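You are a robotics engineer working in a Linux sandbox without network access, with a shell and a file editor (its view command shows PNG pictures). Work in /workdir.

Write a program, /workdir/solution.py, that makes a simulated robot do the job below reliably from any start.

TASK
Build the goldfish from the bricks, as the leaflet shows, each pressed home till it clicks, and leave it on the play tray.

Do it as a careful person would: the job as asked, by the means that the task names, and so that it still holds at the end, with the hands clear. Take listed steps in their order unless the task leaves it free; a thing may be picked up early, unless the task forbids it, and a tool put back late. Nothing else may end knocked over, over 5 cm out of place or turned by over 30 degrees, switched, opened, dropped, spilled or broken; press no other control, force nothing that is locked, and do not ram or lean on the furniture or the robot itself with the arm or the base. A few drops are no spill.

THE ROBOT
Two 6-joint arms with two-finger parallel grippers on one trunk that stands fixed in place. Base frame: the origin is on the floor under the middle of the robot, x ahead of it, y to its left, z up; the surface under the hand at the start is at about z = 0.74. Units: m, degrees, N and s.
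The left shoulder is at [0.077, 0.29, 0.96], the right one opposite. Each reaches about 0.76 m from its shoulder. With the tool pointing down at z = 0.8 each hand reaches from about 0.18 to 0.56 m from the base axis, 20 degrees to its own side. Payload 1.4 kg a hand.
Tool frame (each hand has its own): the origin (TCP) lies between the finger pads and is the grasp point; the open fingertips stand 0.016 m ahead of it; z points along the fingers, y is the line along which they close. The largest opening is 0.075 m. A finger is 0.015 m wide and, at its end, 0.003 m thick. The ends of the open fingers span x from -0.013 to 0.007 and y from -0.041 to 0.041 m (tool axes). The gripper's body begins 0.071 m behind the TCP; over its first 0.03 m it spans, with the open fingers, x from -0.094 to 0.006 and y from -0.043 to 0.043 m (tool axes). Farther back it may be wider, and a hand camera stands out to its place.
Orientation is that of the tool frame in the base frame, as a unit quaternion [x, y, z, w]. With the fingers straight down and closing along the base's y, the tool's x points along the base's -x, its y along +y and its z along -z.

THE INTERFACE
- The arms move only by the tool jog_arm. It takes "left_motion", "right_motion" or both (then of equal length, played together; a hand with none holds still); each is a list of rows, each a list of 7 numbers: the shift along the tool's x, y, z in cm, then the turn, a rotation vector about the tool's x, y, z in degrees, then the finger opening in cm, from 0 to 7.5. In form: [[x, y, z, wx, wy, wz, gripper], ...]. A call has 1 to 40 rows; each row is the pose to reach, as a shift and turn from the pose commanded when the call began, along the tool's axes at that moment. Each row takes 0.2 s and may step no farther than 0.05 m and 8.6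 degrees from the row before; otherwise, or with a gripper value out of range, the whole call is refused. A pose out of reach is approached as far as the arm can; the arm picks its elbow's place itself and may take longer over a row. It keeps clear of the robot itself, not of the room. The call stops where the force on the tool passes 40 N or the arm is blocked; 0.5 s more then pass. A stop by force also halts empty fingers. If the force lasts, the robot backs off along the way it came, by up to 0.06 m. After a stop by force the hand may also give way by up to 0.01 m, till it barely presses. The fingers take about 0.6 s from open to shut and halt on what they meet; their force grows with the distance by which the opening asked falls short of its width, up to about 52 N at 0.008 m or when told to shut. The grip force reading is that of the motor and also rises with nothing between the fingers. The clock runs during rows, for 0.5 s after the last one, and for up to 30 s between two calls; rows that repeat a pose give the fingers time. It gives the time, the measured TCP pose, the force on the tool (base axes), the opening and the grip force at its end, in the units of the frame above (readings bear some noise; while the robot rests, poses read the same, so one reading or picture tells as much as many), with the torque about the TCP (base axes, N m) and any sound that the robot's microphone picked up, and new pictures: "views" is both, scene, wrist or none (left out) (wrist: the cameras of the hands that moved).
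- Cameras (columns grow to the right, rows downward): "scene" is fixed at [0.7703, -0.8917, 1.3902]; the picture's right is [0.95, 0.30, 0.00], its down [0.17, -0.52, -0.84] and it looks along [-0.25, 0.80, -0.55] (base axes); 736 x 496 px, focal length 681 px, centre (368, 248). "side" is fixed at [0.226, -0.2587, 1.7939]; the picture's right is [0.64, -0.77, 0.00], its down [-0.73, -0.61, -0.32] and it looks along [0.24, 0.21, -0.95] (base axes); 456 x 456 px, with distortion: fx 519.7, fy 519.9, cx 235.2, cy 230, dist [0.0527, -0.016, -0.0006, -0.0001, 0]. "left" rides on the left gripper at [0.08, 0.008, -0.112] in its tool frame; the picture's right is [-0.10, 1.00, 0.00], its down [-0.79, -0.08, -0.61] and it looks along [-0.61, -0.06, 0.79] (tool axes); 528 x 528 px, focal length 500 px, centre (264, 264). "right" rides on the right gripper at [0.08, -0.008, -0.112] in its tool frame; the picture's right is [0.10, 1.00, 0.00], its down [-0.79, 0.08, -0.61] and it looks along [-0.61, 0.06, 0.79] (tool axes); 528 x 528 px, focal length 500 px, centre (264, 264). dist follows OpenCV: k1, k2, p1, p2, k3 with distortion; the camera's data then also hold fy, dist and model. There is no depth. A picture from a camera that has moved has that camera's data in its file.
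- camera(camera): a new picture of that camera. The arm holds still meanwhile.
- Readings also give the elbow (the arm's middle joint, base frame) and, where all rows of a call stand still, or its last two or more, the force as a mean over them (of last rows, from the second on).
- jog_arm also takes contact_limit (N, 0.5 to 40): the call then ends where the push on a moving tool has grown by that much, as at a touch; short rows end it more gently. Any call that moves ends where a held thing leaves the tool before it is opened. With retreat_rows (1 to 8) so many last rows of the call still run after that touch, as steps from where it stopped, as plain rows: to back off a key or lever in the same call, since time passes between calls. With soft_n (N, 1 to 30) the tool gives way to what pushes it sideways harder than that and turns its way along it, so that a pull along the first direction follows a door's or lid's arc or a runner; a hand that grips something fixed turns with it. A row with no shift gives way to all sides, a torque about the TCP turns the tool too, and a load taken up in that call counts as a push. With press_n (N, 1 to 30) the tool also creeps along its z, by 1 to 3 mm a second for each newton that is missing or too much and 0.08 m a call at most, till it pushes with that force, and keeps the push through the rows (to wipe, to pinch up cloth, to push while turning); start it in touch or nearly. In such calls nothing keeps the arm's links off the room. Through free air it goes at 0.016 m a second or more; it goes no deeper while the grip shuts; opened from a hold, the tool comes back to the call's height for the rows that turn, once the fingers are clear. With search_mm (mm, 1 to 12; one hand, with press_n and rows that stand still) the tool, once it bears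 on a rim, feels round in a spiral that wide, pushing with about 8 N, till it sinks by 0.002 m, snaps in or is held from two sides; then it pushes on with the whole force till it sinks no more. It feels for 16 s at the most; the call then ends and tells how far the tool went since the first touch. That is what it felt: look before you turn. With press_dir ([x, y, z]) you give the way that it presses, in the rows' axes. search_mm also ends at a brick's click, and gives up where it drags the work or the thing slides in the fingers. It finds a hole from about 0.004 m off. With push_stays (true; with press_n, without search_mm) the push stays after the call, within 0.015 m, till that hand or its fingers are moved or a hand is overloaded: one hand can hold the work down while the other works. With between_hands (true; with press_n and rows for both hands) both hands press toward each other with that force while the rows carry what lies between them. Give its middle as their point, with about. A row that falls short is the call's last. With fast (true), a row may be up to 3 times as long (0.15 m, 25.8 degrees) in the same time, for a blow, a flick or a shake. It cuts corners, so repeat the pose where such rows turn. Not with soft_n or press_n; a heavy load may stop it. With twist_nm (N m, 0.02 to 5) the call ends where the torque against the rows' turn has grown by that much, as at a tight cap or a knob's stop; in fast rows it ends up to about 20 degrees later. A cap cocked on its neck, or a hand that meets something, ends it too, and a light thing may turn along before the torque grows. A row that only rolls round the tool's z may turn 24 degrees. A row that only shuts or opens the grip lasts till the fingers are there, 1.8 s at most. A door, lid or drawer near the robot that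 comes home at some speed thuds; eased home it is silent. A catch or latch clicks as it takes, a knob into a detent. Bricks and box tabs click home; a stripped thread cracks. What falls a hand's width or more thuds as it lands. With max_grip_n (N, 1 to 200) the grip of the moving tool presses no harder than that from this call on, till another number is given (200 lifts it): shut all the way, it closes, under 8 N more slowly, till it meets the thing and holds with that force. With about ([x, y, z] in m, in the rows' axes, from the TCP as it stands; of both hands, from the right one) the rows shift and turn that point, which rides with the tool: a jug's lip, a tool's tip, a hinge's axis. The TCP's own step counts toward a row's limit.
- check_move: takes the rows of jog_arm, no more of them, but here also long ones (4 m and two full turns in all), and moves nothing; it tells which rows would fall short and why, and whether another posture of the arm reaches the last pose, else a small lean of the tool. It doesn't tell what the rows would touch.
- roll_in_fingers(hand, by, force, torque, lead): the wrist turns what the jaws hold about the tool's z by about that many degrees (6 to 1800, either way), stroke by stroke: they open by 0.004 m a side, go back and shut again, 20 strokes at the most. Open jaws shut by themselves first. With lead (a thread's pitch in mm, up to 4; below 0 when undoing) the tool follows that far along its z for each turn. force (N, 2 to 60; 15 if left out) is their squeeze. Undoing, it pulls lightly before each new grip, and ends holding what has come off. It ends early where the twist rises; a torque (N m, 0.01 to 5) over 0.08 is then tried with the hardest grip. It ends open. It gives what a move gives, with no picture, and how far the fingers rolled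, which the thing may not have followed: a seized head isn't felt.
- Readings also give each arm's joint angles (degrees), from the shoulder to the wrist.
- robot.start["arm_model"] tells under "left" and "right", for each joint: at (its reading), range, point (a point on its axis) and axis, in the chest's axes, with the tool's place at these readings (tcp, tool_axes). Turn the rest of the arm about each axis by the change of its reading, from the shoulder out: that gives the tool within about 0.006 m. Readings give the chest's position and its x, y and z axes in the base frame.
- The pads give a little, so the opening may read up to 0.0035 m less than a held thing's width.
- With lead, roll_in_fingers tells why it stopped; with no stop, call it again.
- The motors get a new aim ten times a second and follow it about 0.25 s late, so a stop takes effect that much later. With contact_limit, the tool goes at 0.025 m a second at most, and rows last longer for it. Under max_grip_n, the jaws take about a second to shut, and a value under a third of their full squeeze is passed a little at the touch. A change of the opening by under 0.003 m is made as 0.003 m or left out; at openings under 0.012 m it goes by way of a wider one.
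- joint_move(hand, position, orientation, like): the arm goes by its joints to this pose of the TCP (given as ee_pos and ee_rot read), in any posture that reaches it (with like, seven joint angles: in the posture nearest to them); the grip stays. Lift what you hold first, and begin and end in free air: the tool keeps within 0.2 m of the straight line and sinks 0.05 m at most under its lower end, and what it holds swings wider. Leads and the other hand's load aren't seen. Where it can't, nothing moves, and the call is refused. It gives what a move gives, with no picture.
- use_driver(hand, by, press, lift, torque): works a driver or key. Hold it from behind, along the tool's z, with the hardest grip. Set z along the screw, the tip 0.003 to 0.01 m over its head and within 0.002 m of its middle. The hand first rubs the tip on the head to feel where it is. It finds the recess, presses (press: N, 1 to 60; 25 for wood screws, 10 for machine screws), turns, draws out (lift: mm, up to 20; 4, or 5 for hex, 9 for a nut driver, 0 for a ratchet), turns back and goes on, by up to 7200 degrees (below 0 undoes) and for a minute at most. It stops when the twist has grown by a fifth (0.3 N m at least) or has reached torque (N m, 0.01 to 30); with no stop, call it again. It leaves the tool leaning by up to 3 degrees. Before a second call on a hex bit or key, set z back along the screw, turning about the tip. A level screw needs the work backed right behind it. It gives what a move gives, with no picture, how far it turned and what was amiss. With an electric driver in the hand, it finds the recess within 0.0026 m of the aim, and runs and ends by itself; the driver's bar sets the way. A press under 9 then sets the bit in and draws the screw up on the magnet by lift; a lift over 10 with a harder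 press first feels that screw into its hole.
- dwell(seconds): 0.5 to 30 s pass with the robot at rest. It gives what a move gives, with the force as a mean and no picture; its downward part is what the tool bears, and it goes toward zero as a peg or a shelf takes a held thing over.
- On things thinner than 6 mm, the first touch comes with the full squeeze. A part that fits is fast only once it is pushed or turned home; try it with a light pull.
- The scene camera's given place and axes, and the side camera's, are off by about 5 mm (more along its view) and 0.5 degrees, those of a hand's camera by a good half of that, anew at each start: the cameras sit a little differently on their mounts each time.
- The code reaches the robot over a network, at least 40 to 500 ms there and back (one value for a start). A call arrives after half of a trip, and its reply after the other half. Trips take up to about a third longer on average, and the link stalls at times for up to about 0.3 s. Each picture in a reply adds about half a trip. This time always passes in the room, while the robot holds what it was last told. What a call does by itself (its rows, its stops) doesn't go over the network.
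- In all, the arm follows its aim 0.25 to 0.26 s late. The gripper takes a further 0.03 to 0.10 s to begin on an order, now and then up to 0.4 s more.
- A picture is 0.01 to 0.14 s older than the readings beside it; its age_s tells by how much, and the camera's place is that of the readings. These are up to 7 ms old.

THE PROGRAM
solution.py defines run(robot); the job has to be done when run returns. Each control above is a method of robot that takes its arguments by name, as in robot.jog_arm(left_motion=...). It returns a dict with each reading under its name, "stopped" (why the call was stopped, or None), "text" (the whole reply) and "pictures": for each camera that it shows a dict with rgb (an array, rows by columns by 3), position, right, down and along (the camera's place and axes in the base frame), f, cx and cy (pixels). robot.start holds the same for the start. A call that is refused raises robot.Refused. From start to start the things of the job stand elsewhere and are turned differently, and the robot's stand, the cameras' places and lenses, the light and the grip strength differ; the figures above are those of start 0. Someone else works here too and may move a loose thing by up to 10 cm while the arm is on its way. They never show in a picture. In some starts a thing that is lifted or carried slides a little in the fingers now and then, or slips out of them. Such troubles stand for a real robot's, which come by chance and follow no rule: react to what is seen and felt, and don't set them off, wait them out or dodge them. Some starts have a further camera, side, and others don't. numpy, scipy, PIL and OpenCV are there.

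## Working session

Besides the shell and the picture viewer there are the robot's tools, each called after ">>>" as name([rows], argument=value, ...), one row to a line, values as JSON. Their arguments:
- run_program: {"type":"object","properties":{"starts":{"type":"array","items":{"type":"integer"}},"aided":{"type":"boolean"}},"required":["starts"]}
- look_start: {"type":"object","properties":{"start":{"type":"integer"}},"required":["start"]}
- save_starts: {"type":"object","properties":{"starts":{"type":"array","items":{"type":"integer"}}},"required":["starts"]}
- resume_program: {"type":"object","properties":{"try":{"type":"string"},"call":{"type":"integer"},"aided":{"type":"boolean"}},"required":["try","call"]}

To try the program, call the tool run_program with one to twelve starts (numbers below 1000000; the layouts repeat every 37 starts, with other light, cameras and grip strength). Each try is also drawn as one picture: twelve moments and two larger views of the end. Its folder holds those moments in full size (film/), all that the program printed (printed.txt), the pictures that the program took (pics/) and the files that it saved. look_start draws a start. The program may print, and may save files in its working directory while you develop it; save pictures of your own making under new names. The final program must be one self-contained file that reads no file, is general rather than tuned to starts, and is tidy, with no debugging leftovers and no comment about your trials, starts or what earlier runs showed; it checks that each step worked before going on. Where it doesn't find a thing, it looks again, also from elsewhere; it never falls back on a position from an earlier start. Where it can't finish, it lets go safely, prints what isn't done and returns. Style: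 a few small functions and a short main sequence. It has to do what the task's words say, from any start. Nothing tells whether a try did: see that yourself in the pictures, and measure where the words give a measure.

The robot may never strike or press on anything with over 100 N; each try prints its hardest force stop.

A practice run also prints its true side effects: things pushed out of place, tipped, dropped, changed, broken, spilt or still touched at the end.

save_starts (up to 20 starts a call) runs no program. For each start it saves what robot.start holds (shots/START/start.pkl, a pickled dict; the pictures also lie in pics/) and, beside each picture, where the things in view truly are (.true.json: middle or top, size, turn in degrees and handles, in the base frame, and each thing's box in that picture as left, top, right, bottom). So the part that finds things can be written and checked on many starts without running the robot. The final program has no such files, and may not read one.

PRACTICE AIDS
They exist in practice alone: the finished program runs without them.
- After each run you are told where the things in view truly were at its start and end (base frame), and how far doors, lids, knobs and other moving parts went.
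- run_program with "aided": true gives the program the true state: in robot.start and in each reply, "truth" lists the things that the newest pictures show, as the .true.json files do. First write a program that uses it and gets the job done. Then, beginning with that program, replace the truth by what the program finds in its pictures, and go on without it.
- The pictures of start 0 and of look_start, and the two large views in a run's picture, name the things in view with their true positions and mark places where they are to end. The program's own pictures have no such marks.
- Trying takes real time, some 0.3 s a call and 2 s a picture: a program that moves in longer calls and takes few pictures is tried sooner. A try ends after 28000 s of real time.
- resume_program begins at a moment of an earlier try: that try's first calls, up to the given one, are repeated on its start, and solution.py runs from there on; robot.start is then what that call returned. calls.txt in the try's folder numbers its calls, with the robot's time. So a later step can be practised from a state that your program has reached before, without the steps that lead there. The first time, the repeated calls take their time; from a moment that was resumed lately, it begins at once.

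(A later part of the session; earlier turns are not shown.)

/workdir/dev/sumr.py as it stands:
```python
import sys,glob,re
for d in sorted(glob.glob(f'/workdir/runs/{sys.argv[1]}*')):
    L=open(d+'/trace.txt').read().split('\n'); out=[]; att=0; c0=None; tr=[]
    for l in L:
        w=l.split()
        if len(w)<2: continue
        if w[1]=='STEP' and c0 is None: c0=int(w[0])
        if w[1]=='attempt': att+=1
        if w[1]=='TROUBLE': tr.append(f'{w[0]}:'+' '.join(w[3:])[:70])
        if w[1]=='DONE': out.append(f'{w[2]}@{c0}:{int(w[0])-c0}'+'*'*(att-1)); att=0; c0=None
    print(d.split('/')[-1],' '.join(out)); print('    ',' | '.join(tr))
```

```bash
cd /workdir && cat src/b_vision.py src/b2_find.py
```

```text
# ---------------------------------------------------------------- fitting outlines to pictures

# A finger's rim in tool axes, y counted outward from its inner face: up the flared side, over the tip, down its back.
FINGER = np.array([(-28.5, 0.5, -10), (-6.6, 0.1, 15.9), (4.8, 0.1, 16), (5.5, 2.6, 16),
                   (5.7, 7.45, -11.4), (6.2, 14.7, -30)]) / 1000
FINGER_ROOT = np.array([(6.5, 30, -56), (-67, 30, -56), (-67, 0, -56), (6.5, 0, -56)]) / 1000
GRIPPER_ROW = 400
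LOOSE, HELD = [0.01] * 3 + [0.1] * 3, [0.003] * 3 + [0.04] * 3
ACROSS_SIGHT = [0.003, 0.003, 0.00002, 0.0005, 0.0005, 0.04]


def merit_of(hit):
    return hit[1]


def finger(points, opening, side):
    return (points + (0, opening / 2, 0)) * (1, side, 1)


def camera_pose(picture):
    axes = np.stack([picture['right'], picture['down'], picture['along']], 1)
    return frame(Rotation.from_matrix(axes).as_matrix(), picture['position'])


def sample(image, pixels):
    pixels = pixels.astype(np.float32)
    return cv2.remap(image, pixels[..., 0], pixels[..., 1], cv2.INTER_LINEAR)


class View:
    """A picture with its camera's pose, its colour gradients and the part of it that isn't covered."""

    def __init__(self, picture, pose=None):
        self.rgb, self.focal = np.ascontiguousarray(picture['rgb']), picture['f']
        self.centre = np.array([picture['cx'], picture['cy']]) - 0.5
        self.pose = camera_pose(picture) if pose is None else pose
        light = cv2.GaussianBlur(np.log(self.rgb.astype(np.float32) + 20), (0, 0), 0.9)
        self.gx, self.gy = cv2.Sobel(light, -1, 1, 0, scale=1 / 8), cv2.Sobel(light, -1, 0, 1, scale=1 / 8)
        self.free = np.zeros(self.rgb.shape[:2], np.uint8)
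        self.free[4:-4, 4:-4] = 1
        self.slants = None

    def pixels(self, points):
        """Where points given in the camera's axes show."""
        return points[..., :2] / np.maximum(points[..., 2:], 0.01) * self.focal + self.centre

    def show(self, points):
        return self.pixels(apply(inv(self.pose), points))

    def ray(self, pixel):
        return self.pose[:3, :3] @ np.r_[(pixel - self.centre) / self.focal, 1]

    def grounded(self, pose):
        """The pose moved along the line of sight till it lies flat on the tray."""
        ray = (pose - self.pose)[:3, 3]
        return on_table(frame(pos=ray * (TRAY_TOP - pose[2, 3]) / ray[2]) @ pose)

    def cover_hand(self, mount, opening):
        self.free[GRIPPER_ROW:] = 0
        for side in (1, -1):
            for piece in (FINGER[:5], np.r_[FINGER[[0, 4, 5]], FINGER_ROOT]):
                corners = self.pixels(apply(inv(mount), finger(piece, opening, side)))
                hull = cv2.convexHull(np.round(corners).astype(np.int32))
                cv2.fillConvexPoly(self.free, hull, 0)
                cv2.polylines(self.free, [hull], True, 0, 7)

    def edge_maps(self):
        """For eight directions, how clearly an edge facing that way runs through each pixel."""
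        if self.slants is None:
            maps = []
            for angle in np.arange(8, dtype=np.float32) * np.float32(np.pi / 8):
                c, s = np.cos(angle), np.sin(angle)
                clear = (norm(self.gx * c + self.gy * s, axis=2) - norm(self.gx * s - self.gy * c, axis=2)).clip(0)
                maps.append(np.where(self.free, cv2.GaussianBlur(clear / (clear + 0.03), (0, 0), 1.2), 0.1))
            self.slants = np.array(maps, np.float32)
        return self.slants


def visible_edges(view, parts, pose, others=()):
    """Edge points of the parts, in the axes of `pose`, that neither they nor the others hide."""
    eye, edges = apply(inv(pose), view.pose[:3, 3]), []
    for shape, place in parts:
        own = shape.outline(apply(inv(place), eye))
        edges.append(np.hstack([apply(place, own[:, :3]), own[:, 3:] @ place[:3, :3].T]))
    edges = np.vstack(edges)
    edges = edges[sample(view.free, view.show(apply(pose, edges[:, :3]))[None])[0] > 0]
    screens = [(shape, inv(place), -0.0002) for shape, place in parts]
    for shape, into, grow in screens + [(shape, inv(place) @ pose, 0.001) for shape, place in others]:
        edges = edges[~shape.hides(apply(into, edges[:, :3]), apply(into, eye), grow)]
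    return edges


def project(view, edges, pose):
    into = inv(view.pose) @ pose
    points = apply(into, edges[:, :3])
    pixels = view.pixels(points)
    along = view.pixels(points + 1e-4 * edges[:, 3:] @ into[:3, :3].T) - pixels
    return points, pixels, along[:, ::-1] * (1, -1) / (norm(along, axis=1)[:, None] + 1e-12)


def nearest_edges(view, pixels, normals, spread):
    """How far along each normal the picture has a like edge, and how well that one agrees."""
    offsets = np.arange(-np.ceil(2.5 * spread) - 1, np.ceil(2.5 * spread) + 1.01, 0.5)
    spots = pixels[:, None] + offsets[:, None] * normals[:, None]
    gx, gy = sample(view.gx, spots), sample(view.gy, spots)
    nx, ny = normals.astype(np.float32).T[:, :, None, None]
    across, along = norm(gx * nx + gy * ny, axis=2), norm(gx * ny - gy * nx, axis=2)
    clear = (across - along).clip(0)[:, 1:-1]
    peak = (across[:, 1:-1] >= across[:, :-2]) & (across[:, 1:-1] > across[:, 2:])
    merit = peak * clear / (clear + 0.05) * np.exp(-0.5 * (offsets[1:-1] / spread) ** 2)
    rows, best = np.arange(len(pixels)), merit.argmax(1)
    a, b, c = (across[rows, best + k] for k in range(3))
    return offsets[best + 1] + 0.25 * np.clip((a - c) / (a - 2 * b + c - 1e-9), -1, 1), merit[rows, best]


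def snap(view, edges_at, pose, doubt, prior=None, spreads=(3, 3, 2, 2, 1.5, 1.5, 1, 1, 1, 1)):
    """Pulls a pose onto the picture's edges. `doubt`: how far it may be from the prior (m, rad; own axes)."""
    prior, stiffness = pose if prior is None else prior, np.diag(np.asarray(doubt, float) ** -2)
    for count, spread in enumerate(spreads):
        if count % 4 == 0:
            edges = edges_at(pose)
        if len(edges) < 20:
            return pose, 0.0
        points, pixels, normals = project(view, edges, pose)
        shift, weight = nearest_edges(view, pixels, normals, spread)
        pull = np.c_[normals, -(normals * points[:, :2]).sum(1) / points[:, 2]] * view.focal / points[:, 2:]
        pull = pull @ view.pose[:3, :3].T @ pose[:3, :3]
        rates = np.c_[pull, np.cross(edges[:, :3], pull)]
        pose = pose @ twist(np.linalg.solve((rates.T * weight) @ rates + stiffness,
                                            (rates.T * weight) @ shift - stiffness @ untwist(inv(prior) @ pose)))
    return pose, float(weight.mean())


def slide(view, edges, pose, reach):
    """The pose shifted across the picture by up to `reach` pixels to where its edges agree best."""
    if len(edges) < 20:
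        return pose, 0.0
    points, pixels, normals = project(view, edges[::len(edges) // 700 + 1], pose)
    maps = np.pad(view.edge_maps(), ((0, 0), (reach, reach), (reach, reach)), constant_values=0.1)
    slants = np.round(np.arctan2(normals[:, 1], normals[:, 0]) / np.pi * 8).astype(int) % 8
    size, total = 2 * reach + 1, 0
    for (x, y), slant in zip(np.round(pixels).astype(int).clip(0, np.array(view.free.shape[::-1]) - 1), slants):
        total = total + maps[slant, y:y + size, x:x + size]
    y, x = np.unravel_index(total.argmax(), total.shape)
    shift = view.pose[:3, :2] @ (x - reach, y - reach) * points[:, 2].mean() / view.focal
    return frame(pos=shift) @ pose, float(total[y, x]) / len(pixels)


def fit(view, parts, pose, doubt, others=(), reach=0, yaws=(0,), depths=(1,)):
    """The pose of a group of bricks near the given one, and how well the picture agrees (0 to 1)."""
    def edges_at(place):
        return visible_edges(view, parts, place, others)

    start = pose
    if reach:
        eye = view.pose[:3, 3]
        guesses = [frame(pos=(pose[:3, 3] - eye) * (depth - 1)) @ pose @ flat(0, 0, 0, yaw)
                   for yaw in yaws for depth in depths]
        start = max((slide(view, edges_at(guess), guess, reach) for guess in guesses), key=merit_of)[0]
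    return snap(view, edges_at, start, doubt, prior=pose)


def alone(shape):
    return [(shape, np.eye(4))]


def calibrate(view, tool, opening):
    """The camera's true place on the hand, from where the fingers show in its picture."""
    rims = [finger(FINGER, opening, side) for side in (1, -1)]
    edges = np.vstack([segment(a, b, 0.001) for rim in rims for a, b in zip(rim, rim[1:])])
    guesses = [frame(pos=view.pose[:3, 2] * depth) @ tool for depth in np.arange(-3, 4) * 0.003]
    start = max((slide(view, edges, guess, 30) for guess in guesses), key=merit_of)[0]
    seen, merit = snap(view, lambda _: edges, start, [0.003] * 3 + [0.004] * 3, prior=tool)
    return inv(seen) @ view.pose, merit


# ---------------------------------------------------------------- finding things

# Range of hue and least saturation, with the tray taken as neutral grey.
HUES = {'red': (-15, 12, 0.4), 'orange': (12, 32, 0.48), 'yellow': (32, 55, 0.58), 'green': (95, 165, 0.25),
        'light blue': (175, 212, 0.2), 'blue': (212, 245, 0.3)}
PATCHY = ('white', 'black')  # Shade or glare makes parts of these look like the tray.
TRAY_CORNERS = np.array([(1, 1, 0), (-1, 1, 0), (-1, -1, 0), (1, -1, 0)]) * (*TRAY_HALF, 0)
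HOPS = [flat(i * PITCH, j * PITCH, 0) for i, j in product((0, -1, 1), repeat=2)]


class Brick:
    """A loose brick, with how surely it was recognised."""

    def __init__(self, shape, pose, score=1.0):
        self.shape, self.pose, self.score = shape, pose, score

    def astray(self):
        return lean_of(self.pose) > 10 or self.pose[2, 3] > TRAY_TOP + 0.006


def from_above(view):
    """The picture as a camera straight over the table would show things that lie on it."""
    size, height, focal = np.array([400, 240]), 10.0, 2500.0
    pose = frame(np.array([[0, 1, 0], [1, 0, 0], [0, 0, -1]]), (0.5, 0, TRAY_TOP + height))
    corners = apply(flat(0.5, 0, TRAY_TOP), TRAY_CORNERS)
    wanted = apply(inv(pose), corners)[:, :2] / height * focal + size / 2 - 0.5
    warp = cv2.getPerspectiveTransform(np.float32(view.show(corners)), np.float32(wanted))
    rgb = cv2.warpPerspective(cv2.GaussianBlur(view.rgb, (0, 0), 0.7), warp, size, borderMode=cv2.BORDER_REPLICATE)
    above = View({'rgb': rgb, 'f': focal, 'cx': size[0] / 2, 'cy': size[1] / 2}, pose)
    above.free = cv2.warpPerspective(view.free, warp, size)
    return above


def find_tray(view):
    """The tray's pose, its y axis pointing away from the robot, and how clearly its rim shows."""
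    above = from_above(view)
    rim = np.vstack([segment(a, b, 0.008) for a, b in zip(TRAY_CORNERS, np.roll(TRAY_CORNERS, 1, 0))])
    hits = (slide(above, rim, flat(0.5, 0, TRAY_TOP, yaw), 80) for yaw in np.arange(-150, -30, 1.0))
    return max(hits, key=merit_of)


def silhouette(view, points, grow=0):
    mask, hull = np.zeros_like(view.free), cv2.convexHull(np.round(view.show(points)).astype(np.int32))
    cv2.fillConvexPoly(mask, hull, 1)
    return cv2.polylines(mask, [hull], True, 1, 2 * grow + 1)


def colour_masks(view, tray):
    """For each brick colour, the pixels that have it."""
    rgb = cv2.GaussianBlur(view.rgb, (0, 0), 1)
    grid = np.mgrid[-0.9:0.9:60j, -0.85:0.85:25j, 0:1].reshape(3, -1).T * (*TRAY_HALF, 0)
    spots = view.show(apply(tray, grid))[None]
    shades = sample(rgb, spots)[sample(view.free, spots) > 0] + 1.0
    shades = shades[shades.max(1) < 1.6 * shades.min(1)]
    grey = np.median(shades, 0) if len(shades) > 10 else np.array([155, 143, 131])
    hue, saturation, value = cv2.split(cv2.cvtColor((rgb / grey).astype(np.float32), cv2.COLOR_RGB2HSV))
    hue = (hue + 60) % 360 - 60
    masks = {name: (low < hue) & (hue <= high) & (saturation > least) for name, (low, high, least) in HUES.items()}
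    neutral = ((saturation < 0.2) & (view.free > 0)).astype(np.float32)
    window = (int(30 / max(view.pose[2, 3] - TRAY_TOP, 0.1)),) * 2
    around = cv2.blur(value * neutral, window) / (cv2.blur(neutral, window) + 1e-6)
    masks['white'] = (saturation < 0.17) & (value > 1.17 * around)
    masks['black'] = (saturation < 0.4) & (value < 0.58 * around)
    masks = {name: cv2.morphologyEx(np.uint8(mask) & view.free, cv2.MORPH_OPEN, np.ones((3, 3)))
             for name, mask in masks.items()}
    return {name: cv2.morphologyEx(mask, cv2.MORPH_CLOSE, np.ones((7, 7) if name in PATCHY else (3, 3)))
            for name, mask in masks.items()}


def overlays(view, blob, shape, rotations, floor=TRAY_TOP, veiled=0):
    """For each rotation, the brick's pose on the floor that covers the blob best, and the share of it explained."""
    left, top, width, height = cv2.boundingRect(blob)
    eye, pad = view.pose[:3, 3], max(width, height, 100) // 2
    field = np.where(blob, 1, (veiled - 1.0) * (0.1 if shape.colour in PATCHY else 1)) * view.free
    field = np.pad(np.float32(field), pad)[top:top + height + 2 * pad, left:left + width + 2 * pad]

    def under(pixel, rotation):
        ray, level = view.ray(pixel), floor + np.abs(rotation[2]) @ shape.extent
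        return frame(rotation, eye + ray * (level - eye[2]) / min(ray[2], -0.05) - rotation @ shape.middle)

    middle = np.array([left + width / 2, top + height / 2])
    for rotation in rotations:
        corners = view.show(apply(under(middle, rotation), shape.corners))
        size = np.ceil(np.ptp(corners, axis=0)[::-1]).astype(int) + 1
        if (size <= field.shape).all():
            stamp = np.zeros(size, np.float32)
            cv2.fillConvexPoly(stamp, cv2.convexHull(np.round(corners - corners.min(0)).astype(np.int32)), 1)
            _, best, _, spot = cv2.minMaxLoc(cv2.matchTemplate(field, stamp, cv2.TM_CCORR))
            yield best / blob.sum(), under(middle + spot + (left - pad, top - pad) - corners.min(0), rotation)


def explain(view, guesses, thorough=False):
    """The likeliest brick, or None, given guesses of how much of a blob a shape explains at a pose."""
    guesses = sorted((guess for guess in guesses if guess[0] > 0.15), key=lambda guess: -guess[0])
    guesses = [(*slide(view, visible_edges(view, alone(shape), pose), pose, 16 if shape.colour in PATCHY else 6),
                share, shape) for share, pose, shape in guesses[:600 if thorough else 48] if share > guesses[0][0] - 0.3]
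    bricks = []
    for pose, _, share, shape in sorted(guesses, key=lambda guess: -guess[1] * (guess[2] + 0.5))[:20 if thorough else 6]:
        pose, merit = fit(view, alone(shape), pose, LOOSE if thorough else [0.004] * 3 + [0.015, 0.015, 0.1])
        bricks.append(Brick(shape, pose, merit * (share + 0.5)))
    return max(bricks, key=lambda brick: brick.score, default=None)


def upright(shape):
    return [turn('z', yaw) for yaw in ([0] if shape is EYE else np.arange(0, shape.period, 3 if shape is BASE else 7.5))]


@cache
def tumbled(shape):
    """Rotations, about 15 degrees apart, for all the ways in which a brick may have come to lie."""
    found = []
    for lean in range(0, 181, 15):
        count = 1 if shape is EYE else max(round(shape.period / 90 * np.ceil(5.9 * np.sin(np.radians(lean % 180)))), 1)
        found += [(yaw, lean, spin * shape.period / count) for yaw in range(0, 360, 12) for spin in range(count)]
    return turn('ZYZ', found)


def blobs_of(view, mask):
    """The patches of a mask that show whole."""
    for contour in cv2.findContours(mask, cv2.RETR_EXTERNAL, cv2.CHAIN_APPROX_SIMPLE)[0]:
        blob = cv2.drawContours(np.zeros_like(mask), [contour], 0, 1, -1)
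        if blob.sum() > 60 and (cv2.dilate(blob, np.ones((9, 9))) > view.free).sum() <= 25:
            yield blob


def detect(view, mask, shapes):
    """The bricks of these shapes that a colour's mask shows upright on the table."""
    bricks, blobs = [], list(blobs_of(view, mask))
    while blobs and shapes:
        blob = blobs.pop()
        brick = explain(view, [(*guess, shape) for shape in shapes for guess in overlays(view, blob, shape, upright(shape))])
        if brick and brick.score > 0.52:
            bricks.append(brick)
            rest = np.uint8(blob > silhouette(view, apply(brick.pose, brick.shape.corners), 4))
            if 0.25 < rest.sum() / blob.sum() < 0.85:
                blobs += blobs_of(view, rest)
    return bricks


def detect_stray(view, mask, shape, things):
    """What a colour's mask shows of a brick that lies any way round, on the table or on the known things."""
    veiled, eye = np.zeros_like(mask), view.pose[:3, 3]
    for other, pose in things:
        outline = silhouette(view, apply(pose, other.edges[:, :3]), 3) * (other is not BASE)
        veiled, mask = veiled | outline, mask & (1 - outline * (other.colour == shape.colour))
    for blob in blobs_of(view, cv2.morphologyEx(mask, cv2.MORPH_OPEN, np.ones((5, 5)))):
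        ray = view.ray(cv2.findNonZero(blob).mean((0, 1)))
        way = [eye + ray * (height - eye[2]) / min(ray[2], -0.05) for height in TRAY_TOP + np.arange(0.12, 0.02, -0.018)]
        floors = [point[2] - shape.extent[2] for point in way if not clear_of(things, point[None], 0.018)]
        guesses = [(*guess, shape) for floor in [TRAY_TOP] + floors
                   for guess in overlays(view, blob, shape, tumbled(shape), floor, veiled)]
        brick = explain(view, guesses, thorough=True)
        if brick and brick.score > 0.56:
            yield brick


def likeness(view, masks, parts, pose, others=(), fuss=1):
    """The share of the picture that has the colour which the parts give it, less `fuss` times the share that hasn't."""
    votes, neutral = np.zeros(view.free.shape, np.int8), 1 - np.max([masks[colour] for colour in HUES], axis=0)
    masks = {**masks, **dict.fromkeys(PATCHY, neutral), 'light blue': masks['light blue'] | masks['blue']}
    for shape, place in parts:
        covered = silhouette(view, apply(pose @ place, shape.corners)) > 0
        np.copyto(votes, masks[shape.colour].view(np.int8) * (1 + fuss) - fuss, where=covered)
    for shape, place in others:
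        votes[silhouette(view, apply(place, shape.edges[:, :3])) > 0] = 0
    return (votes * view.free).mean()


def fit_model(view, masks, parts, guess, others=(), trust=0.7):
    """Like `fit`, for the base plate with its bricks. Edges fit about as well a stud farther on, so colours decide."""
    pose, merit = fit(view, parts, guess, LOOSE, others, 30, (-3, 0, 3))
    for _ in range(6):
        hop = max(HOPS, key=lambda hop: likeness(view, masks, parts, pose @ hop, others)
                  - trust * norm((pose @ hop - guess)[:2, 3]))
        if hop is HOPS[0]:
            break
        hit = fit(view, parts, pose @ hop, LOOSE, others, 6)
        if hit[1] < 0.97 * merit:
            break
        pose, merit = hit
    return pose, merit


def cast_about(view, parts, guess, others):
    """The pose of the model that fits best within about a stud and some degrees of the guess."""
    edges, thirds = visible_edges(view, parts, guess, others), np.array([-1, 0, 1]) * PITCH / 3
    starts = [slide(view, edges, guess @ flat(*change), 24)
              for change in product(thirds, thirds, (-0.004, 0, 0.004), (-2, 0, 2))]
    hits = [fit(view, parts, start, LOOSE, others, 6) for start, _ in sorted(starts, key=merit_of)[-5:]]
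    return max(hits, key=merit_of)[0]


def blue_places(view, masks, tray):
    """The poses at which the base plate would best cover the blue that shows on the tray."""
    blue = masks['blue'] & silhouette(view, apply(tray, TRAY_CORNERS * (1.2, 1.4, 1)))
    count, labels = cv2.connectedComponents(cv2.dilate(blue, np.ones((15, 15))))
    sizes = np.bincount(labels[blue > 0], minlength=count)
    if sizes.max() < 300:
        return []
    points = cv2.findNonZero(blue & (sizes[labels] > 0.2 * sizes.max()))
    blob = cv2.fillConvexPoly(np.zeros_like(blue), cv2.convexHull(points), 1)
    return [pose for _, pose in sorted(overlays(view, blob, BASE, upright(BASE)), key=lambda guess: -guess[0])[:2]]


def find_model(view, tray, parts, last, others=()):
    """Like `fit_model`, but the model may stand anywhere on the tray, facing roughly as it last did."""
    masks = colour_masks(view, tray)
    guesses = [max(spins(BASE, place), key=lambda pose: pose[:3, 0] @ last[:3, 0])
               for place in blue_places(view, masks, tray)]
    hits = [fit_model(view, masks, parts, guess, others, trust=0) for guess in guesses]
    near = fit_model(view, masks, parts, cast_about(view, parts, last, others), others, trust=0.2)
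    return max([near, *hits],
               key=lambda hit: (hit[1] + 0.04 * (hit is near)) * likeness(view, masks, parts, hit[0], others))
```

```bash
cd /workdir && cat dev/e56.py; echo ------; cat dev/e55.py; echo -----; cat dev/e57.py; echo ----; cat dev/e59.py; ls runs 2>/dev/null | tail -30; ls
```

```text
from common import *
from solution import *
import solution as S, json
R=load_run('019_start522')
for i in (8,9,10,11,12):
    v,sc,a=replay(R,i)
    m=colour_masks(v,sc.tray)
    for b in detect(v,m['white'],[LEAFLET[3][0],LEAFLET[12][0]]): print(i,b.shape.name,(b.pose[:3,3]*1000).round(1),round(b.score,2))
v,sc,a=replay(R,83)
for b in sc.loose: print(b.shape.name,(b.pose[:3,3]*1000).round(1),round(b.score,2))
m=colour_masks(v,sc.tray)
for c in m:
  for b in detect(v,m[c],[s for s,_ in LEAFLET if s.colour==c]): print(83,b.shape.name,(b.pose[:3,3]*1000).round(1),round(b.score,2))
b=[b for b in sc.loose if b.shape is LEAFLET[3][0]][0]
for dx in (-16,0,16):
    p,me=fit(v,alone(b.shape),b.pose@flat(dx/1000,0,0),[0.01, 0.01, 0.005, 0.03, 0.03, 0.15],reach=20,yaws=(-4,0,4)); print(dx,(p[:3,3]*1000).round(1),me)
------
from common import *
from solution import *
import solution as S, re
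f0=S.fit; M=[]
def f(*a,**k): r=f0(*a,**k); M.append(round(r[1],2)); return r
S.fit=f
for d in sorted(glob.glob('/workdir/runs/'+sys.argv[1]+'*')):
    run=d.split('/')[-1]; L=[l for l in open(d+'/trace.txt') if len(l.split())>1]; R=None
    for k,l in enumerate(L):
        if 'TROUBLE in see_brick' in l:
            j=max(j for j in range(k) if L[j].split()[1] in('take','put_down'))
            if 'take' not in L[j]: continue
            R=R or load_run(run); at=np.array(re.findall(r'at \[(.*)\]',L[j])[0].split(),float); pose=None; out=[]
            for i in range(int(L[j].split()[0])+1,int(l.split()[0])+1):
                try: v,sc,a=replay(R,i)
                except IndexError: continue
                b=min(sc.loose,key=lambda b:norm(b.pose[:3,3]*1000-at[:3])); M.clear()
                try: p=see_brick(sc,v,b,b.pose if pose is None else pose,pose is None); out.append(f'{i} {((p-(b.pose if pose is None else pose))[:3,3]*1000).round(1)} {M}'); pose=p
                except Trouble: out.append(f'{i} NO {M}'); break
            print(run[-3:],b.shape.name,' | '.join(out))
-----
"""reading - command at each view"""
from common import *
from solution import *
log,notes,pic=load_run(sys.argv[1]); hand=sys.argv[2]
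for i,tag,st in notes:
    if tag=='view' and st and st['hand']==hand and int(sys.argv[3])<=i<=int(sys.argv[4]):
        r=log[i][2]
        p=frame(Rotation.from_quat(r[hand+'_ee_rot']).as_matrix(),r[hand+'_ee_pos']); q=inverse(hand,p); c=st['arms'][hand]['command']
        print(i,q.round(),(q-c).round(1),((p-forward(hand,c))[:3,3]*1000).round(1),np.array(r[hand+'_ft_force']))
----
from common import *
from solution import *
import re
for d in sorted(glob.glob('/workdir/runs/01[7-9]*')):
    L=[l for l in open(d+'/trace.txt') if len(l.split())>1]; R=None; st=None
    for k,l in enumerate(L):
        w=l.split()
        if w[1]=='STEP': st=w[2]
        if w[1]=='finish' and st in('14','15'):
            t=[x for x in L[:k] if x.split()[1]=='take'][-1]; h=[x for x in L[:k] if x.split()[1]=='held'][-1]; s=[x for x in L[:k] if x.split()[1]=='straddled'][-1]
            e=next(j for j in range(k,len(L)) if L[j].split()[1] in('checked','TROUBLE','DONE','tamped'))
            ds=[re.findall(r'\] d (\S+)',x)[0] for x in L[k:e] if '] d ' in x]; n=sum('attempt aim' in x for x in L[k:e])
            R=R or load_run(d.split('/')[-1]); v,sc,a=replay(R,int(s.split()[0]))
            b=min((b for b in sc.loose if b.shape is EYE),key=lambda b:norm((b.pose-a.tool())[:2,3]))
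            g=flat(*apply(a.tool(),FINGERTIP*UP)[:2],TRAY_TOP)
            p,me=fit(v,alone(EYE),g,[0.01, 0.01, 0.005, 0.03, 0.03, 0.15],reach=30)
            tt=t.split()
            print(d[-8:],st,tt[6][0],tt[8].rjust(4),tt[10].rjust(3),re.findall(r'tip \[(.*?)\]',t)[0].split()[2].rjust(5),'z',round((p[2,3]-TRAY_TOP)*1000,1),'m',round(me,2),'d',ds[0],ds[-1],'att',n,'calls',int(L[e].split()[0])-int(w[0]),L[e].split()[1][:4])
017_start443
018_start446
018_start448
018_start449
018_start450
018_start457
018_start462
018_start464
018_start465
018_start468
018_start475
018_start479
018_start480
019_start486
019_start487
019_start494
019_start497
019_start501
019_start505
019_start512
019_start517
019_start522
019_start523
019_start527
019_start531
020_start527
021_start527
022_start527
023_start527
024_start527
build.sh
dev
pics
runs
shots
solution.py
src
start0
```

```bash
cd /workdir/dev && cat common.py && timeout 300 python e56.py | tail -12 && timeout 500 python e59.py
```

```text
import sys; sys.path.insert(0,'/workdir/dev')
import pickle, json, glob, os, time, cv2, numpy as np
np.set_printoptions(precision=2, suppress=True, linewidth=190)
NAMES={'blue base plate':'blue 6x10 plate','light blue two-by-three brick':'light blue 2x3 brick','green round brick':'green 2x2 round brick','white two-by-four building plate':'white 2x4 plate','green round plate':'green 2x2 round plate','orange two-by-four brick':'orange 2x4 brick','orange two-by-three brick':'orange 2x3 brick','yellow two-by-four building plate':'yellow 2x4 plate','orange two-by-three building plate':'orange 2x3 plate','orange two-by-four building plate':'orange 2x4 plate','orange two-by-two brick':'orange 2x2 brick','orange two-by-two sloped brick':'orange 2x2 sloped brick','red two-by-two sloped brick':'red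 2x2 sloped brick','white one-by-two brick':'white 1x2 brick','black round brick':'black 1x1 round brick'}
def start(s): return pickle.load(open(f'/workdir/shots/{s}/start.pkl','rb'))
def truth(s):
    T={}
    for f in glob.glob(f'/workdir/shots/{s}/pics/*.true.json'):
        for t in json.load(open(f))['things']: T[NAMES.get(t['name'],t['name'])]=t
    return T
SHOTS=sorted(int(d) for d in os.listdir('/workdir/shots'))
def sheet(tiles,n,path='/workdir/dev/v.png'):
    tiles=list(tiles); tiles+=[tiles[0]*0]*(-len(tiles)%n)
    cv2.imwrite(path,np.vstack([np.hstack(tiles[i:i+n]) for i in range(0,len(tiles),n)])[...,::-1])
def load_run(d):
    """log, notes and a function that gives call i's picture of a camera"""
    d=glob.glob(f'/workdir/runs/{d}')[0]
    log,notes=pickle.load(open(d+'/log.pkl','rb')); index={}
    for f in sorted(glob.glob(d+'/pics/*.json')):
        j=json.load(open(f))
        if 'position' in j: index[(f.split('_')[-1][:-5],tuple(j['position']),j.get('age_s'))]=f[:-5]+'.png'
    def pic(i,c):
        p=dict(log[i][2]['pictures'][c]); p['rgb']=cv2.imread(index[(c,tuple(p['position']),p.get('age_s'))])[...,::-1]; return p
    return log,notes,pic
def replay(d,i):
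    """view, scene and load (shape, world pose) as they were when call i's picture was first looked at"""
    import solution as S
    log,notes,pic=load_run(d) if isinstance(d,str) else d
    st=[n for n in notes if n[0]==i and n[1]=='view'][0][2]; h=st['hand']; A=st['arms'][h]
    class R: start=log[i][2]
    arms=[S.Arm(R,x) for x in S.HANDS]
    for a in arms: B=st['arms'][a.hand]; a.error,a.mount,a.offset=B['error'],B['mount'],B.get('offset',a.offset)
    a=arms[S.HANDS.index(h)]; a.reply={**log[i][2],'pictures':{h:pic(i,h)}}
    sc=S.Scene(arms,st['tray'],st['base']); sc.loose=[S.Brick(S.LEAFLET[k][0],p,s) for k,p,s in st['loose']]; sc.merit=st.get('merit',.6)
    sc.built=S.alone(S.BASE)+(S.LEAFLET[:st['built']-1] if isinstance(st['built'],int) else [(S.LEAFLET[k][0],p) for k,p in st['built']])
    a.load=A['load'] and S.Brick(S.LEAFLET[A['load'][0]][0],*A['load'][1:])
    return a.view(),sc,a
def draw(v,items,box=None,k=2,gain=1):
    """items: (parts, pose, colour[, others])"""
    import solution as S
    x0,y0,x1,y1=box or (0,0,528,400)
    im=cv2.resize(np.uint8(255*(v.rgb[y0:y1,x0:x1]/255)**(1/gain)),None,fx=k,fy=k,interpolation=cv2.INTER_CUBIC)
    for parts,pose,col,*o in items:
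        e=S.visible_edges(v,parts,pose,*o)
        for p in ((v.show(S.apply(pose,e[:,:3]))-(x0,y0)+.5)*k-.5).round().astype(int):
            if 0<=p[0]<im.shape[1] and 0<=p[1]<im.shape[0]: im[p[1],p[0]]=col
    return im
orange 2x3 plate [603.3 101.3 744. ] 0.95
black 1x1 round brick [409.3 179.6 744. ] 0.95
white 2x4 plate [472.5 261.8 744. ] 0.93
red 2x3 sloped brick [603.9 176.9 744. ] 0.89
yellow 2x4 plate [ 483.7 -230.   744. ] 0.89
orange 2x4 plate [600.3 268.3 744. ] 0.83
white 1x2 brick [405.3 290.4 744. ] 0.83
orange 2x4 brick [534.3 266.4 744. ] 0.72
83 red 2x2 sloped brick [479.8 167.2 747.5] 1.03
-16 [476.6 245.8 747. ] 0.5960051004645204
0 [475.5 261.8 746.6] 0.42136167254868073
16 [474.4 277.8 746.4] 0.3131641114506922
_start29 14 l  -30   2 19.61 z -3.4 m 0.6 d -0.38 -0.67 att 1 calls 11 DONE
_start29 15 l  -90   2 19.61 z -4.1 m 0.67 d -0.22 -1.21 att 1 calls 9 DONE
start408 14 l    0  -5  7.52 z 1.5 m 0.64 d -0.03 0.14 att 1 calls 11 DONE
start408 15 l -180   2 19.61 z -0.2 m 0.61 d -1.2 -1.2 att 1 calls 21 tamp
start409 14 r -180  23 13.34 z -2.1 m 0.61 d 0.12 -2.25 att 7 calls 72 TROU
start409 14 r    0  -5  7.52 z 0.2 m 0.55 d -0.8 -0.8 att 1 calls 12 DONE
start413 14 r    0 -12  8.25 z 1.9 m 0.49 d -1.39 -2.29 att 1 calls 9 DONE
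start413 15 r -270   9 20.34 z -8.1 m 0.62 d 0.02 0.02 att 2 calls 34 tamp
start415 14 l    0  -5  7.52 z -4.6 m 0.56 d 0.04 -0.27 att 1 calls 13 DONE
start425 14 l    0  -5  7.52 z -2.1 m 0.61 d -0.79 -1.36 att 1 calls 18 tamp
start431 14 r    0  -5  7.52 z 0.6 m 0.62 d -0.37 0.09 att 1 calls 15 DONE
start431 15 r -180   2 19.61 z -1.2 m 0.61 d 0.21 -1.07 att 1 calls 10 DONE
start446 14 r    0  -5  7.52 z -1.2 m 0.54 d -1.87 -2.0 att 1 calls 11 DONE
start446 15 r -180   2 19.61 z -2.3 m 0.65 d 0.0 -0.17 att 1 calls 8 DONE
start448 14 l  -30   2 19.61 z -1.3 m 0.62 d 0.0 -4.41 att 3 calls 23 DONE
start448 15 l -180   2 19.61 z -2.9 m 0.59 d 0.0 -0.26 att 1 calls 10 DONE
start450 14 r -180  23 13.34 z -3.4 m 0.65 d -1.0 -1.29 att 10 calls 165 TROU
start450 14 r    0  -5  7.52 z 0.4 m 0.61 d -0.98 -0.08 att 1 calls 13 DONE
start450 15 r -180  16 21.05 z 0.9 m 0.67 d 0.0 0.28 att 1 calls 19 tamp
start462 14 l  -90   2 19.61 z -5.7 m 0.59 d 0.0 -0.77 att 1 calls 20 tamp
start462 15 l  -90   2 19.61 z -2.7 m 0.58 d 0.0 -0.48 att 1 calls 13 DONE
start464 14 l    0 -12  8.25 z -6.3 m 0.57 d -0.64 -1.1 att 1 calls 10 DONE
start464 15 l    0   2 19.61 z -7.2 m 0.59 d 0.0 -1.43 att 6 calls 67 tamp
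start465 14 r    0  -5  7.52 z 1.4 m 0.51 d -1.49 -1.11 att 2 calls 15 DONE
start465 15 r    0  16 21.05 z 0.9 m 0.61 d 0.0 0.0 att 3 calls 45 TROU
start468 14 r    0  -5  7.52 z 1.2 m 0.61 d -1.03 0.24 att 1 calls 17 DONE
start468 15 r -270   9 20.34 z -1.0 m 0.67 d 0.0 -0.31 att 1 calls 10 DONE
start475 14 l    0 -12  8.25 z 1.8 m 0.56 d -1.35 -0.56 att 1 calls 11 DONE
start475 15 l    0  -5 19.92 z -1.2 m 0.55 d 0.0 0.11 att 1 calls 18 tamp
start479 14 l  -30   2 19.61 z -7.8 m 0.65 d 0.0 0.02 att 1 calls 17 tamp
start479 15 l -180   2 19.61 z -5.1 m 0.68 d 0.0 -0.06 att 1 calls 19 tamp
start486 14 l    0   2  7.21 z -1.9 m 0.53 d -0.64 -2.27 att 1 calls 11 chec
start486 15 l -180   2 19.61 z -3.3 m 0.64 d 0.0 0.0 att 1 calls 13 chec
start487 14 r -180  16 12.65 z -3.3 m 0.62 d -0.61 -0.98 att 1 calls 11 chec
start487 15 r -180  16 21.05 z -0.8 m 0.61 d 0.0 -0.93 att 1 calls 12 chec
start494 14 l -180  16 12.65 z -1.8 m 0.64 d -1.64 -0.09 att 2 calls 19 chec
start494 15 l  -90   9 20.34 z -3.6 m 0.65 d 0.0 -0.45 att 1 calls 9 chec
start497 14 l -180  16 12.65 z -4.8 m 0.58 d -1.21 -3.07 att 2 calls 18 chec
start497 15 l -180   2 19.61 z -1.4 m 0.58 d 0.0 -0.24 att 1 calls 9 chec
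start505 14 r    0   2  7.21 z 0.9 m 0.57 d -0.76 0.31 att 1 calls 11 chec
start505 15 r -180  16 21.05 z -1.1 m 0.57 d 0.0 0.56 att 1 calls 10 chec
start512 14 r -180  16 12.65 z -3.0 m 0.68 d -1.24 -2.32 att 10 calls 102 TROU
start512 14 r -180  23 13.34 z -3.6 m 0.67 d -2.45 0.01 att 2 calls 16 chec
start512 15 r -180  16 21.05 z -5.2 m 0.69 d 0.0 0.0 att 1 calls 12 chec
start517 14 l -150  16 21.05 z -4.8 m 0.6 d 0.0 0.12 att 1 calls 10 chec
start517 15 l -180  16 21.05 z -2.9 m 0.63 d 0.0 -0.17 att 1 calls 11 chec
start523 14 l -180  16 12.65 z -2.6 m 0.69 d -2.03 -2.81 att 1 calls 12 chec
start523 15 l  -90   2 19.61 z -4.0 m 0.67 d 0.0 0.02 att 1 calls 12 chec
start527 14 l -180  16 12.65 z -5.8 m 0.55 d -1.45 -4.03 att 12 calls 77 TROU
start527 14 l    0  -5 11.52 z -7.3 m 0.53 d -1.26 -5.3 att 5 calls 35 chec
start527 15 l  -90   2 19.61 z -9.9 m 0.61 d 0.0 -3.56 att 1 calls 18 chec
start531 14 l    0  -5 11.52 z -1.4 m 0.54 d -0.77 -1.04 att 1 calls 14 chec
start531 15 l -180   2 19.61 z -3.3 m 0.6 d 0.0 0.15 att 1 calls 9 chec
```

```bash
cd /workdir && python dev/sumr.py 019 && python dev/sumr.py 018 && grep -n -E "STEP|DONE|tamped|heard|TROUBLE" runs/019_start505/trace.txt | cut -c1-150
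```

```text
019_start486 1@20:16 2@36:20 3@56:15 4@71:54 5@125:19 6@144:14 7@158:21 8@179:16 9@195:15 10@210:37 11@247:18 12@265:34 13@299:42* 14@341:26 15@367:37 16@404:19 17@423:24
     71:fetch the white 2x4 plate can't be fetched from where it seems to lie | 89:see_brick the white 1x2 brick isn't where it was
019_start487 1@23:21 2@44:21 3@65:15 4@80:22 5@102:18 6@120:34 7@154:30 8@184:29** 9@213:16 10@229:28* 11@257:23 12@280:56* 13@336:18 14@354:25 15@379:23 16@402:15 17@417:17
     24:see_brick the green 2x2 round brick isn't where it was
019_start494 1@13:16 2@29:28 3@57:13 4@70:25* 5@95:18 6@113:23 7@136:15 8@151:24 9@175:22 10@197:36 11@233:21 12@254:50 13@304:16 14@320:24* 15@344:22 16@366:66 17@432:41*
     256:see_brick the red 2x2 sloped brick isn't where it was
019_start497 1@13:14 2@27:34 3@61:18 4@79:20 5@99:18 6@117:34 7@151:21 8@172:21 9@193:21 10@214:22 11@236:21 12@257:21 13@278:24 14@302:36* 15@338:26 16@364:17 17@381:55**
     119:see_brick the orange 2x3 brick isn't where it was | 303:see_brick the black 1x1 round brick isn't where it was
019_start501 1@11:13 2@24:25 3@49:13 4@62:19 5@81:31* 6@112:20 7@132:16 8@148:27 9@175:28 10@203:24 11@227:21 12@248:30
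     200:play the right arm was stopped: stopped in row 5 (right hand): the for | 376:add_brick the white 1x2 brick didn't go onto its studs | 497:add_brick the white 1x2 brick didn't go onto its studs | 599:add_brick the white 1x2 brick didn't go onto its studs | 716:add_brick the white 1x2 brick didn't go onto its studs | 821:add_brick the white 1x2 brick didn't go onto its studs | 927:add_brick the white 1x2 brick didn't go onto its studs
019_start505 1@10:15 2@25:43** 3@68:17 4@85:36* 5@121:18 6@139:25 7@164:19 8@183:21* 9@204:27 10@231:26 11@257:17 12@274:30* 13@304:21* 14@325:22 15@347:22 16@369:69 17@438:65
     326:see_brick the black 1x1 round brick isn't where it was
019_start512 1@20:29 2@49:18 3@67:17 4@84:28** 5@112:15 6@127:28 7@155:31 8@186:34 9@220:21 10@241:23 11@264:26 12@290:157************* 13@447:17 14@464:173************ 15@637:25 16@662:28 17@690:44
     369:add_brick the red 2x2 sloped brick didn't go onto its studs | 573:add_brick the black 1x1 round brick didn't go onto its studs
019_start517 1@14:18 2@32:48 3@80:16 4@96:19 5@115:17 6@132:46** 7@178:16 8@194:72 9@266:34 10@300:42 11@342:17 12@359:64** 13@423:19 14@442:22 15@464:35 16@499:79* 17@578:42**
     33:see_brick the light blue 2x3 brick isn't where it was | 37:fetch the light blue 2x3 brick can't be fetched from where it seems to | 45:see_brick the light blue 2x3 brick isn't where it was | 50:see_brick the light blue 2x3 brick isn't where it was | 202:straddle the fingers didn't get round the brick | 207:fetch the orange 2x4 plate can't be fetched from where it seems to lie | 227:straddle the fingers didn't get round the brick | 241:straddle the fingers didn't get round the brick | 266:fetch the orange 2x3 plate can't be fetched from where it seems to lie | 272:see_brick the orange 2x3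 plate isn't where it was | 300:fetch the orange 2x2 sloped brick can't be fetched from where it seems | 465:see_brick the black 1x1 round brick isn't where it was | 509:see_brick the red 2x3 sloped brick isn't where it was | 528:see_model the base plate isn't where it was | 535:see_brick the red 2x3 sloped brick isn't where it was | 541:see_brick the red 2x3 sloped brick isn't where it was
019_start522 1@12:14 2@26:40 3@66:15
     33:straddle the fingers didn't get round the brick | 107:look the base plate has moved | 110:check_latest the white 2x4 plate hasn't stayed on its studs | 118:see_brick the white 2x4 plate isn't where it was | 130:travel the right arm didn't get where it was sent | 147:see_brick the white 2x4 plate isn't where it was | 158:travel the right arm didn't get where it was sent | 174:see_brick the white 2x4 plate isn't where it was
019_start523 1@26:22 2@48:17 3@65:14 4@79:29 5@108:17 6@125:17 7@142:18 8@160:26 9@186:18 10@204:25 11@229:17 12@246:40* 13@286:29 14@315:27 15@342:36 16@378:15 17@393:19
     
019_start527 1@19:15 2@34:30 3@64:15 4@79:25** 5@104:38 6@142:16 7@158:17 8@175:39* 9@214:28 10@242:27 11@269:19* 12@288:23 13@311:53 14@364:138**************** 15@502:67* 16@569:28 17@597:56
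     446:add_brick the black 1x1 round brick didn't go onto its studs
019_start531 1@25:17 2@42:28 3@70:20 4@90:20 5@110:20 6@130:26 7@156:18 8@174:22 9@196:34 10@230:13 11@243:16 12@259:22* 13@281:15 14@296:21 15@317:22 16@339:35 17@374:19
     26:see_brick the green 2x2 round brick isn't where it was | 72:see_brick the green 2x2 round plate isn't where it was | 133:see_brick the orange 2x3 brick isn't where it was | 176:see_brick the orange 2x4 plate isn't where it was | 196:fetch the orange 2x3 plate can't be fetched from where it seems to lie
018_start446 1@18:16 2@34:18 3@52:25* 4@77:19 5@96:42 6@138:28 7@166:25 8@191:19 9@210:14 10@224:16 11@240:30 12@270:18 13@288:25 14@313:28 15@341:28 16@369:21* 17@390:35
     105:travel the right arm didn't get where it was sent
018_start448 1@16:13 2@29:23 3@52:15 4@67:39** 5@106:19 6@125:23 7@148:16 8@164:27 9@191:30 10@221:25 11@246:14 12@260:106** 13@366:67** 14@433:37** 15@470:23 16@493:33* 17@526:36
     191:fetch the orange 2x3 plate can't be gripped where it seems to lie | 268:see_model the base plate isn't where it was | 283:free_hand the base plate isn't to be seen | 324:see_model the base plate isn't where it was | 327:see_model the base plate isn't where it was | 333:see_model the base plate isn't where it was | 368:see_brick the white 1x2 brick isn't where it was | 373:see_brick the white 1x2 brick isn't where it was | 378:see_brick the white 1x2 brick isn't where it was | 383:see_brick the white 1x2 brick isn't where it was
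018_start449 1@20:15 2@35:20 3@55:18 4@73:80 5@153:17 6@170:15 7@185:20 8@205:13
     117:fetch the white 2x4 plate can't be brought to its seat | 221:see_brick the orange 2x3 plate isn't where it was | 227:see_brick the orange 2x3 plate isn't where it was | 233:see_brick the orange 2x3 plate isn't where it was | 239:see_brick the orange 2x3 plate isn't where it was | 245:see_brick the orange 2x3 plate isn't where it was | 251:see_brick the orange 2x3 plate isn't where it was
018_start450 1@23:21 2@44:20 3@64:14 4@78:28* 5@106:16 6@122:21 7@143:20 8@163:35** 9@198:24 10@222:18 11@240:33 12@273:33* 13@306:17 14@323:203********** 15@526:45 16@571:21* 17@592:20
     494:add_brick the black 1x1 round brick didn't go onto its studs
018_start457 1@14:15 2@29:24 3@53:18 4@71:32 5@103:18 6@121:20 7@141:21 8@162:30 9@192:30 10@222:30 11@252:15
     81:find_seat the seat isn't to be made out | 303:play the right arm was stopped: stopped in row 5 (right hand): the for | 305:see_model the base plate isn't where it was | 310:see_model the base plate isn't where it was | 313:check_latest the red 2x2 sloped brick hasn't stayed on its studs | 332:see_model the base plate isn't where it was | 346:see_model the base plate isn't where it was | 360:see_model the base plate isn't where it was
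018_start462 1@24:34 2@58:20 3@78:16* 4@94:32 5@126:18 6@144:16 7@160:17 8@177:24 9@201:19 10@220:42 11@262:17 12@279:40** 13@319:30 14@349:45 15@394:38 16@432:29 17@461:14
     33:find_seat the seat isn't to be made out | 222:see_brick the orange 2x2 sloped brick isn't where it was
018_start464 1@20:13 2@33:26 3@59:11 4@70:24 5@94:27 6@121:18 7@139:13 8@152:27 9@179:26 10@205:26 11@231:18 12@249:50 13@299:33 14@332:27 15@359:98*****
     333:see_brick the black 1x1 round brick isn't where it was | 339:see_model the base plate isn't where it was | 459:see_brick the red 2x3 sloped brick isn't where it was | 465:see_brick the red 2x3 sloped brick isn't where it was | 471:see_brick the red 2x3 sloped brick isn't where it was | 477:see_brick the red 2x3 sloped brick isn't where it was | 483:see_brick the red 2x3 sloped brick isn't where it was | 489:see_brick the red 2x3 sloped brick isn't where it was
018_start465 1@17:16 2@33:15 3@48:13 4@61:35* 5@96:27 6@123:19 7@142:21 8@163:29 9@192:26 10@218:25 11@243:19 12@262:16 13@278:26 14@304:20* 15@324:76** 16@400:44* 17@444:34
     337:take the black 1x1 round brick wasn't gripped squarely | 396:play the right arm was stopped: stopped in row 4 (right hand): the for
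018_start468 1@16:12 2@28:31* 3@59:15 4@74:32 5@106:15 6@121:31 7@152:15 8@167:21 9@188:25 10@213:17 11@230:14 12@244:29 13@273:30 14@303:24 15@327:22 16@349:45* 17@394:22
     
018_start475 1@23:27 2@50:19 3@69:18 4@87:58* 5@145:15 6@160:18 7@178:21 8@199:19 9@218:20 10@238:12 11@250:30 12@280:23 13@303:33 14@336:29 15@365:65 16@430:30 17@460:49*
     104:travel the left arm didn't get where it was sent | 386:take the black 1x1 round brick wasn't gripped squarely | 461:see_brick the orange 2x2 sloped brick isn't where it was
018_start479 1@13:13 2@26:32 3@58:14 4@72:16 5@88:18 6@106:23 7@129:18 8@147:26 9@173:27 10@200:17 11@217:16 12@233:28 13@261:15 14@276:27 15@303:44 16@347:29* 17@376:34
     
018_start480 1@20:27 2@47:41 3@88:13 4@101:21 5@122:15 6@137:34
     47:fetch the light blue 2x3 brick can't be gripped where it seems to lie | 180:look the base plate has moved | 195:travel the right arm didn't get where it was sent | 210:see_model the base plate isn't where it was | 222:see_model the base plate isn't where it was | 234:see_model the base plate isn't where it was | 246:see_model the base plate isn't where it was
15:10 STEP 1 green 2x2 round brick
31:22     heard: click
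34:25 DONE 1 unclicked 0 merit 0.64 clock 82.1 real 138
35:25 STEP 2 light blue 2x3 brick
78:65     heard: click
82:68 DONE 2 unclicked 0 merit 0.65 clock 196.3 real 395
83:68 STEP 3 green 2x2 round plate
101:82     heard: click
104:85 DONE 3 unclicked 0 merit 0.62 clock 240.0 real 479
105:85 STEP 4 white 2x4 plate
139:118     heard: click
142:121 DONE 4 unclicked 0 merit 0.61 clock 344.7 real 652
143:121 STEP 5 orange 2x4 brick
161:136     heard: click
165:139 DONE 5 unclicked 0 merit 0.53 clock 396.6 real 749
166:139 STEP 6 orange 2x3 brick
192:161     heard: click
195:164 DONE 6 unclicked 0 merit 0.64 clock 471.8 real 875
196:164 STEP 7 yellow 2x4 plate
213:180     heard: click
216:183 DONE 7 unclicked 0 merit 0.62 clock 522.9 real 995
217:183 STEP 8 orange 2x4 plate
240:201     heard: click
243:204 DONE 8 unclicked 0 merit 0.53 clock 582.5 real 1129
244:204 STEP 9 orange 2x3 plate
272:228     heard: click
275:231 DONE 9 unclicked 0 merit 0.6 clock 665.1 real 1282
276:231 STEP 10 orange 2x2 sloped brick
302:254     heard: click
305:257 DONE 10 unclicked 0 merit 0.62 clock 747.5 real 1405
306:257 STEP 11 orange 2x2 brick
324:271     heard: click
327:274 DONE 11 unclicked 0 merit 0.62 clock 794.4 real 1495
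328:274 STEP 12 red 2x2 sloped brick
359:301     heard: click
362:304 DONE 12 unclicked 0 merit 0.61 clock 885.6 real 1633
363:304 STEP 13 white 1x2 brick
387:323     heard: click
389:325 DONE 13 unclicked 0 merit 0.58 clock 945.1 real 1756
390:325 STEP 14 black 1x1 round brick
392:326 TROUBLE in see_brick the black 1x1 round brick isn't where it was
398:330 STEP 14 black 1x1 round brick
415:344     heard: click
418:347 DONE 14 unclicked 0 merit 0.59 clock 1019.7 real 1884
419:347 STEP 15 black 1x1 round brick
437:367     heard: click
439:369 DONE 15 unclicked 0 merit 0.57 clock 1076.2 real 1999
440:369 STEP 16 red 2x3 sloped brick
474:406     heard: pop
475:408  tamped [5.5 3. ] 101 True unclicked 2
478:418  tamped [7.5 2.5] 82 True unclicked 2
480:428  tamped [7.5 3.5] 82 True unclicked 2
482:438  tamped [6.5 3. ] 82 True unclicked 2
483:438 DONE 16 unclicked 2 merit 0.58 clock 1280.9 real 2402
484:438 STEP 17 orange 2x2 sloped brick
517:471     heard: click
518:475  tamped [6.5 3. ] 101 True unclicked 2
521:479     heard: click
522:485  tamped [5.5 3. ] 101 True unclicked 1
524:493  tamped [0.5 3. ] 82 True unclicked 1
526:503  tamped [2. 3.] 73 True unclicked 1
527:503 DONE 17 unclicked 1 merit 0.58 clock 1443.5 real 2693
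```

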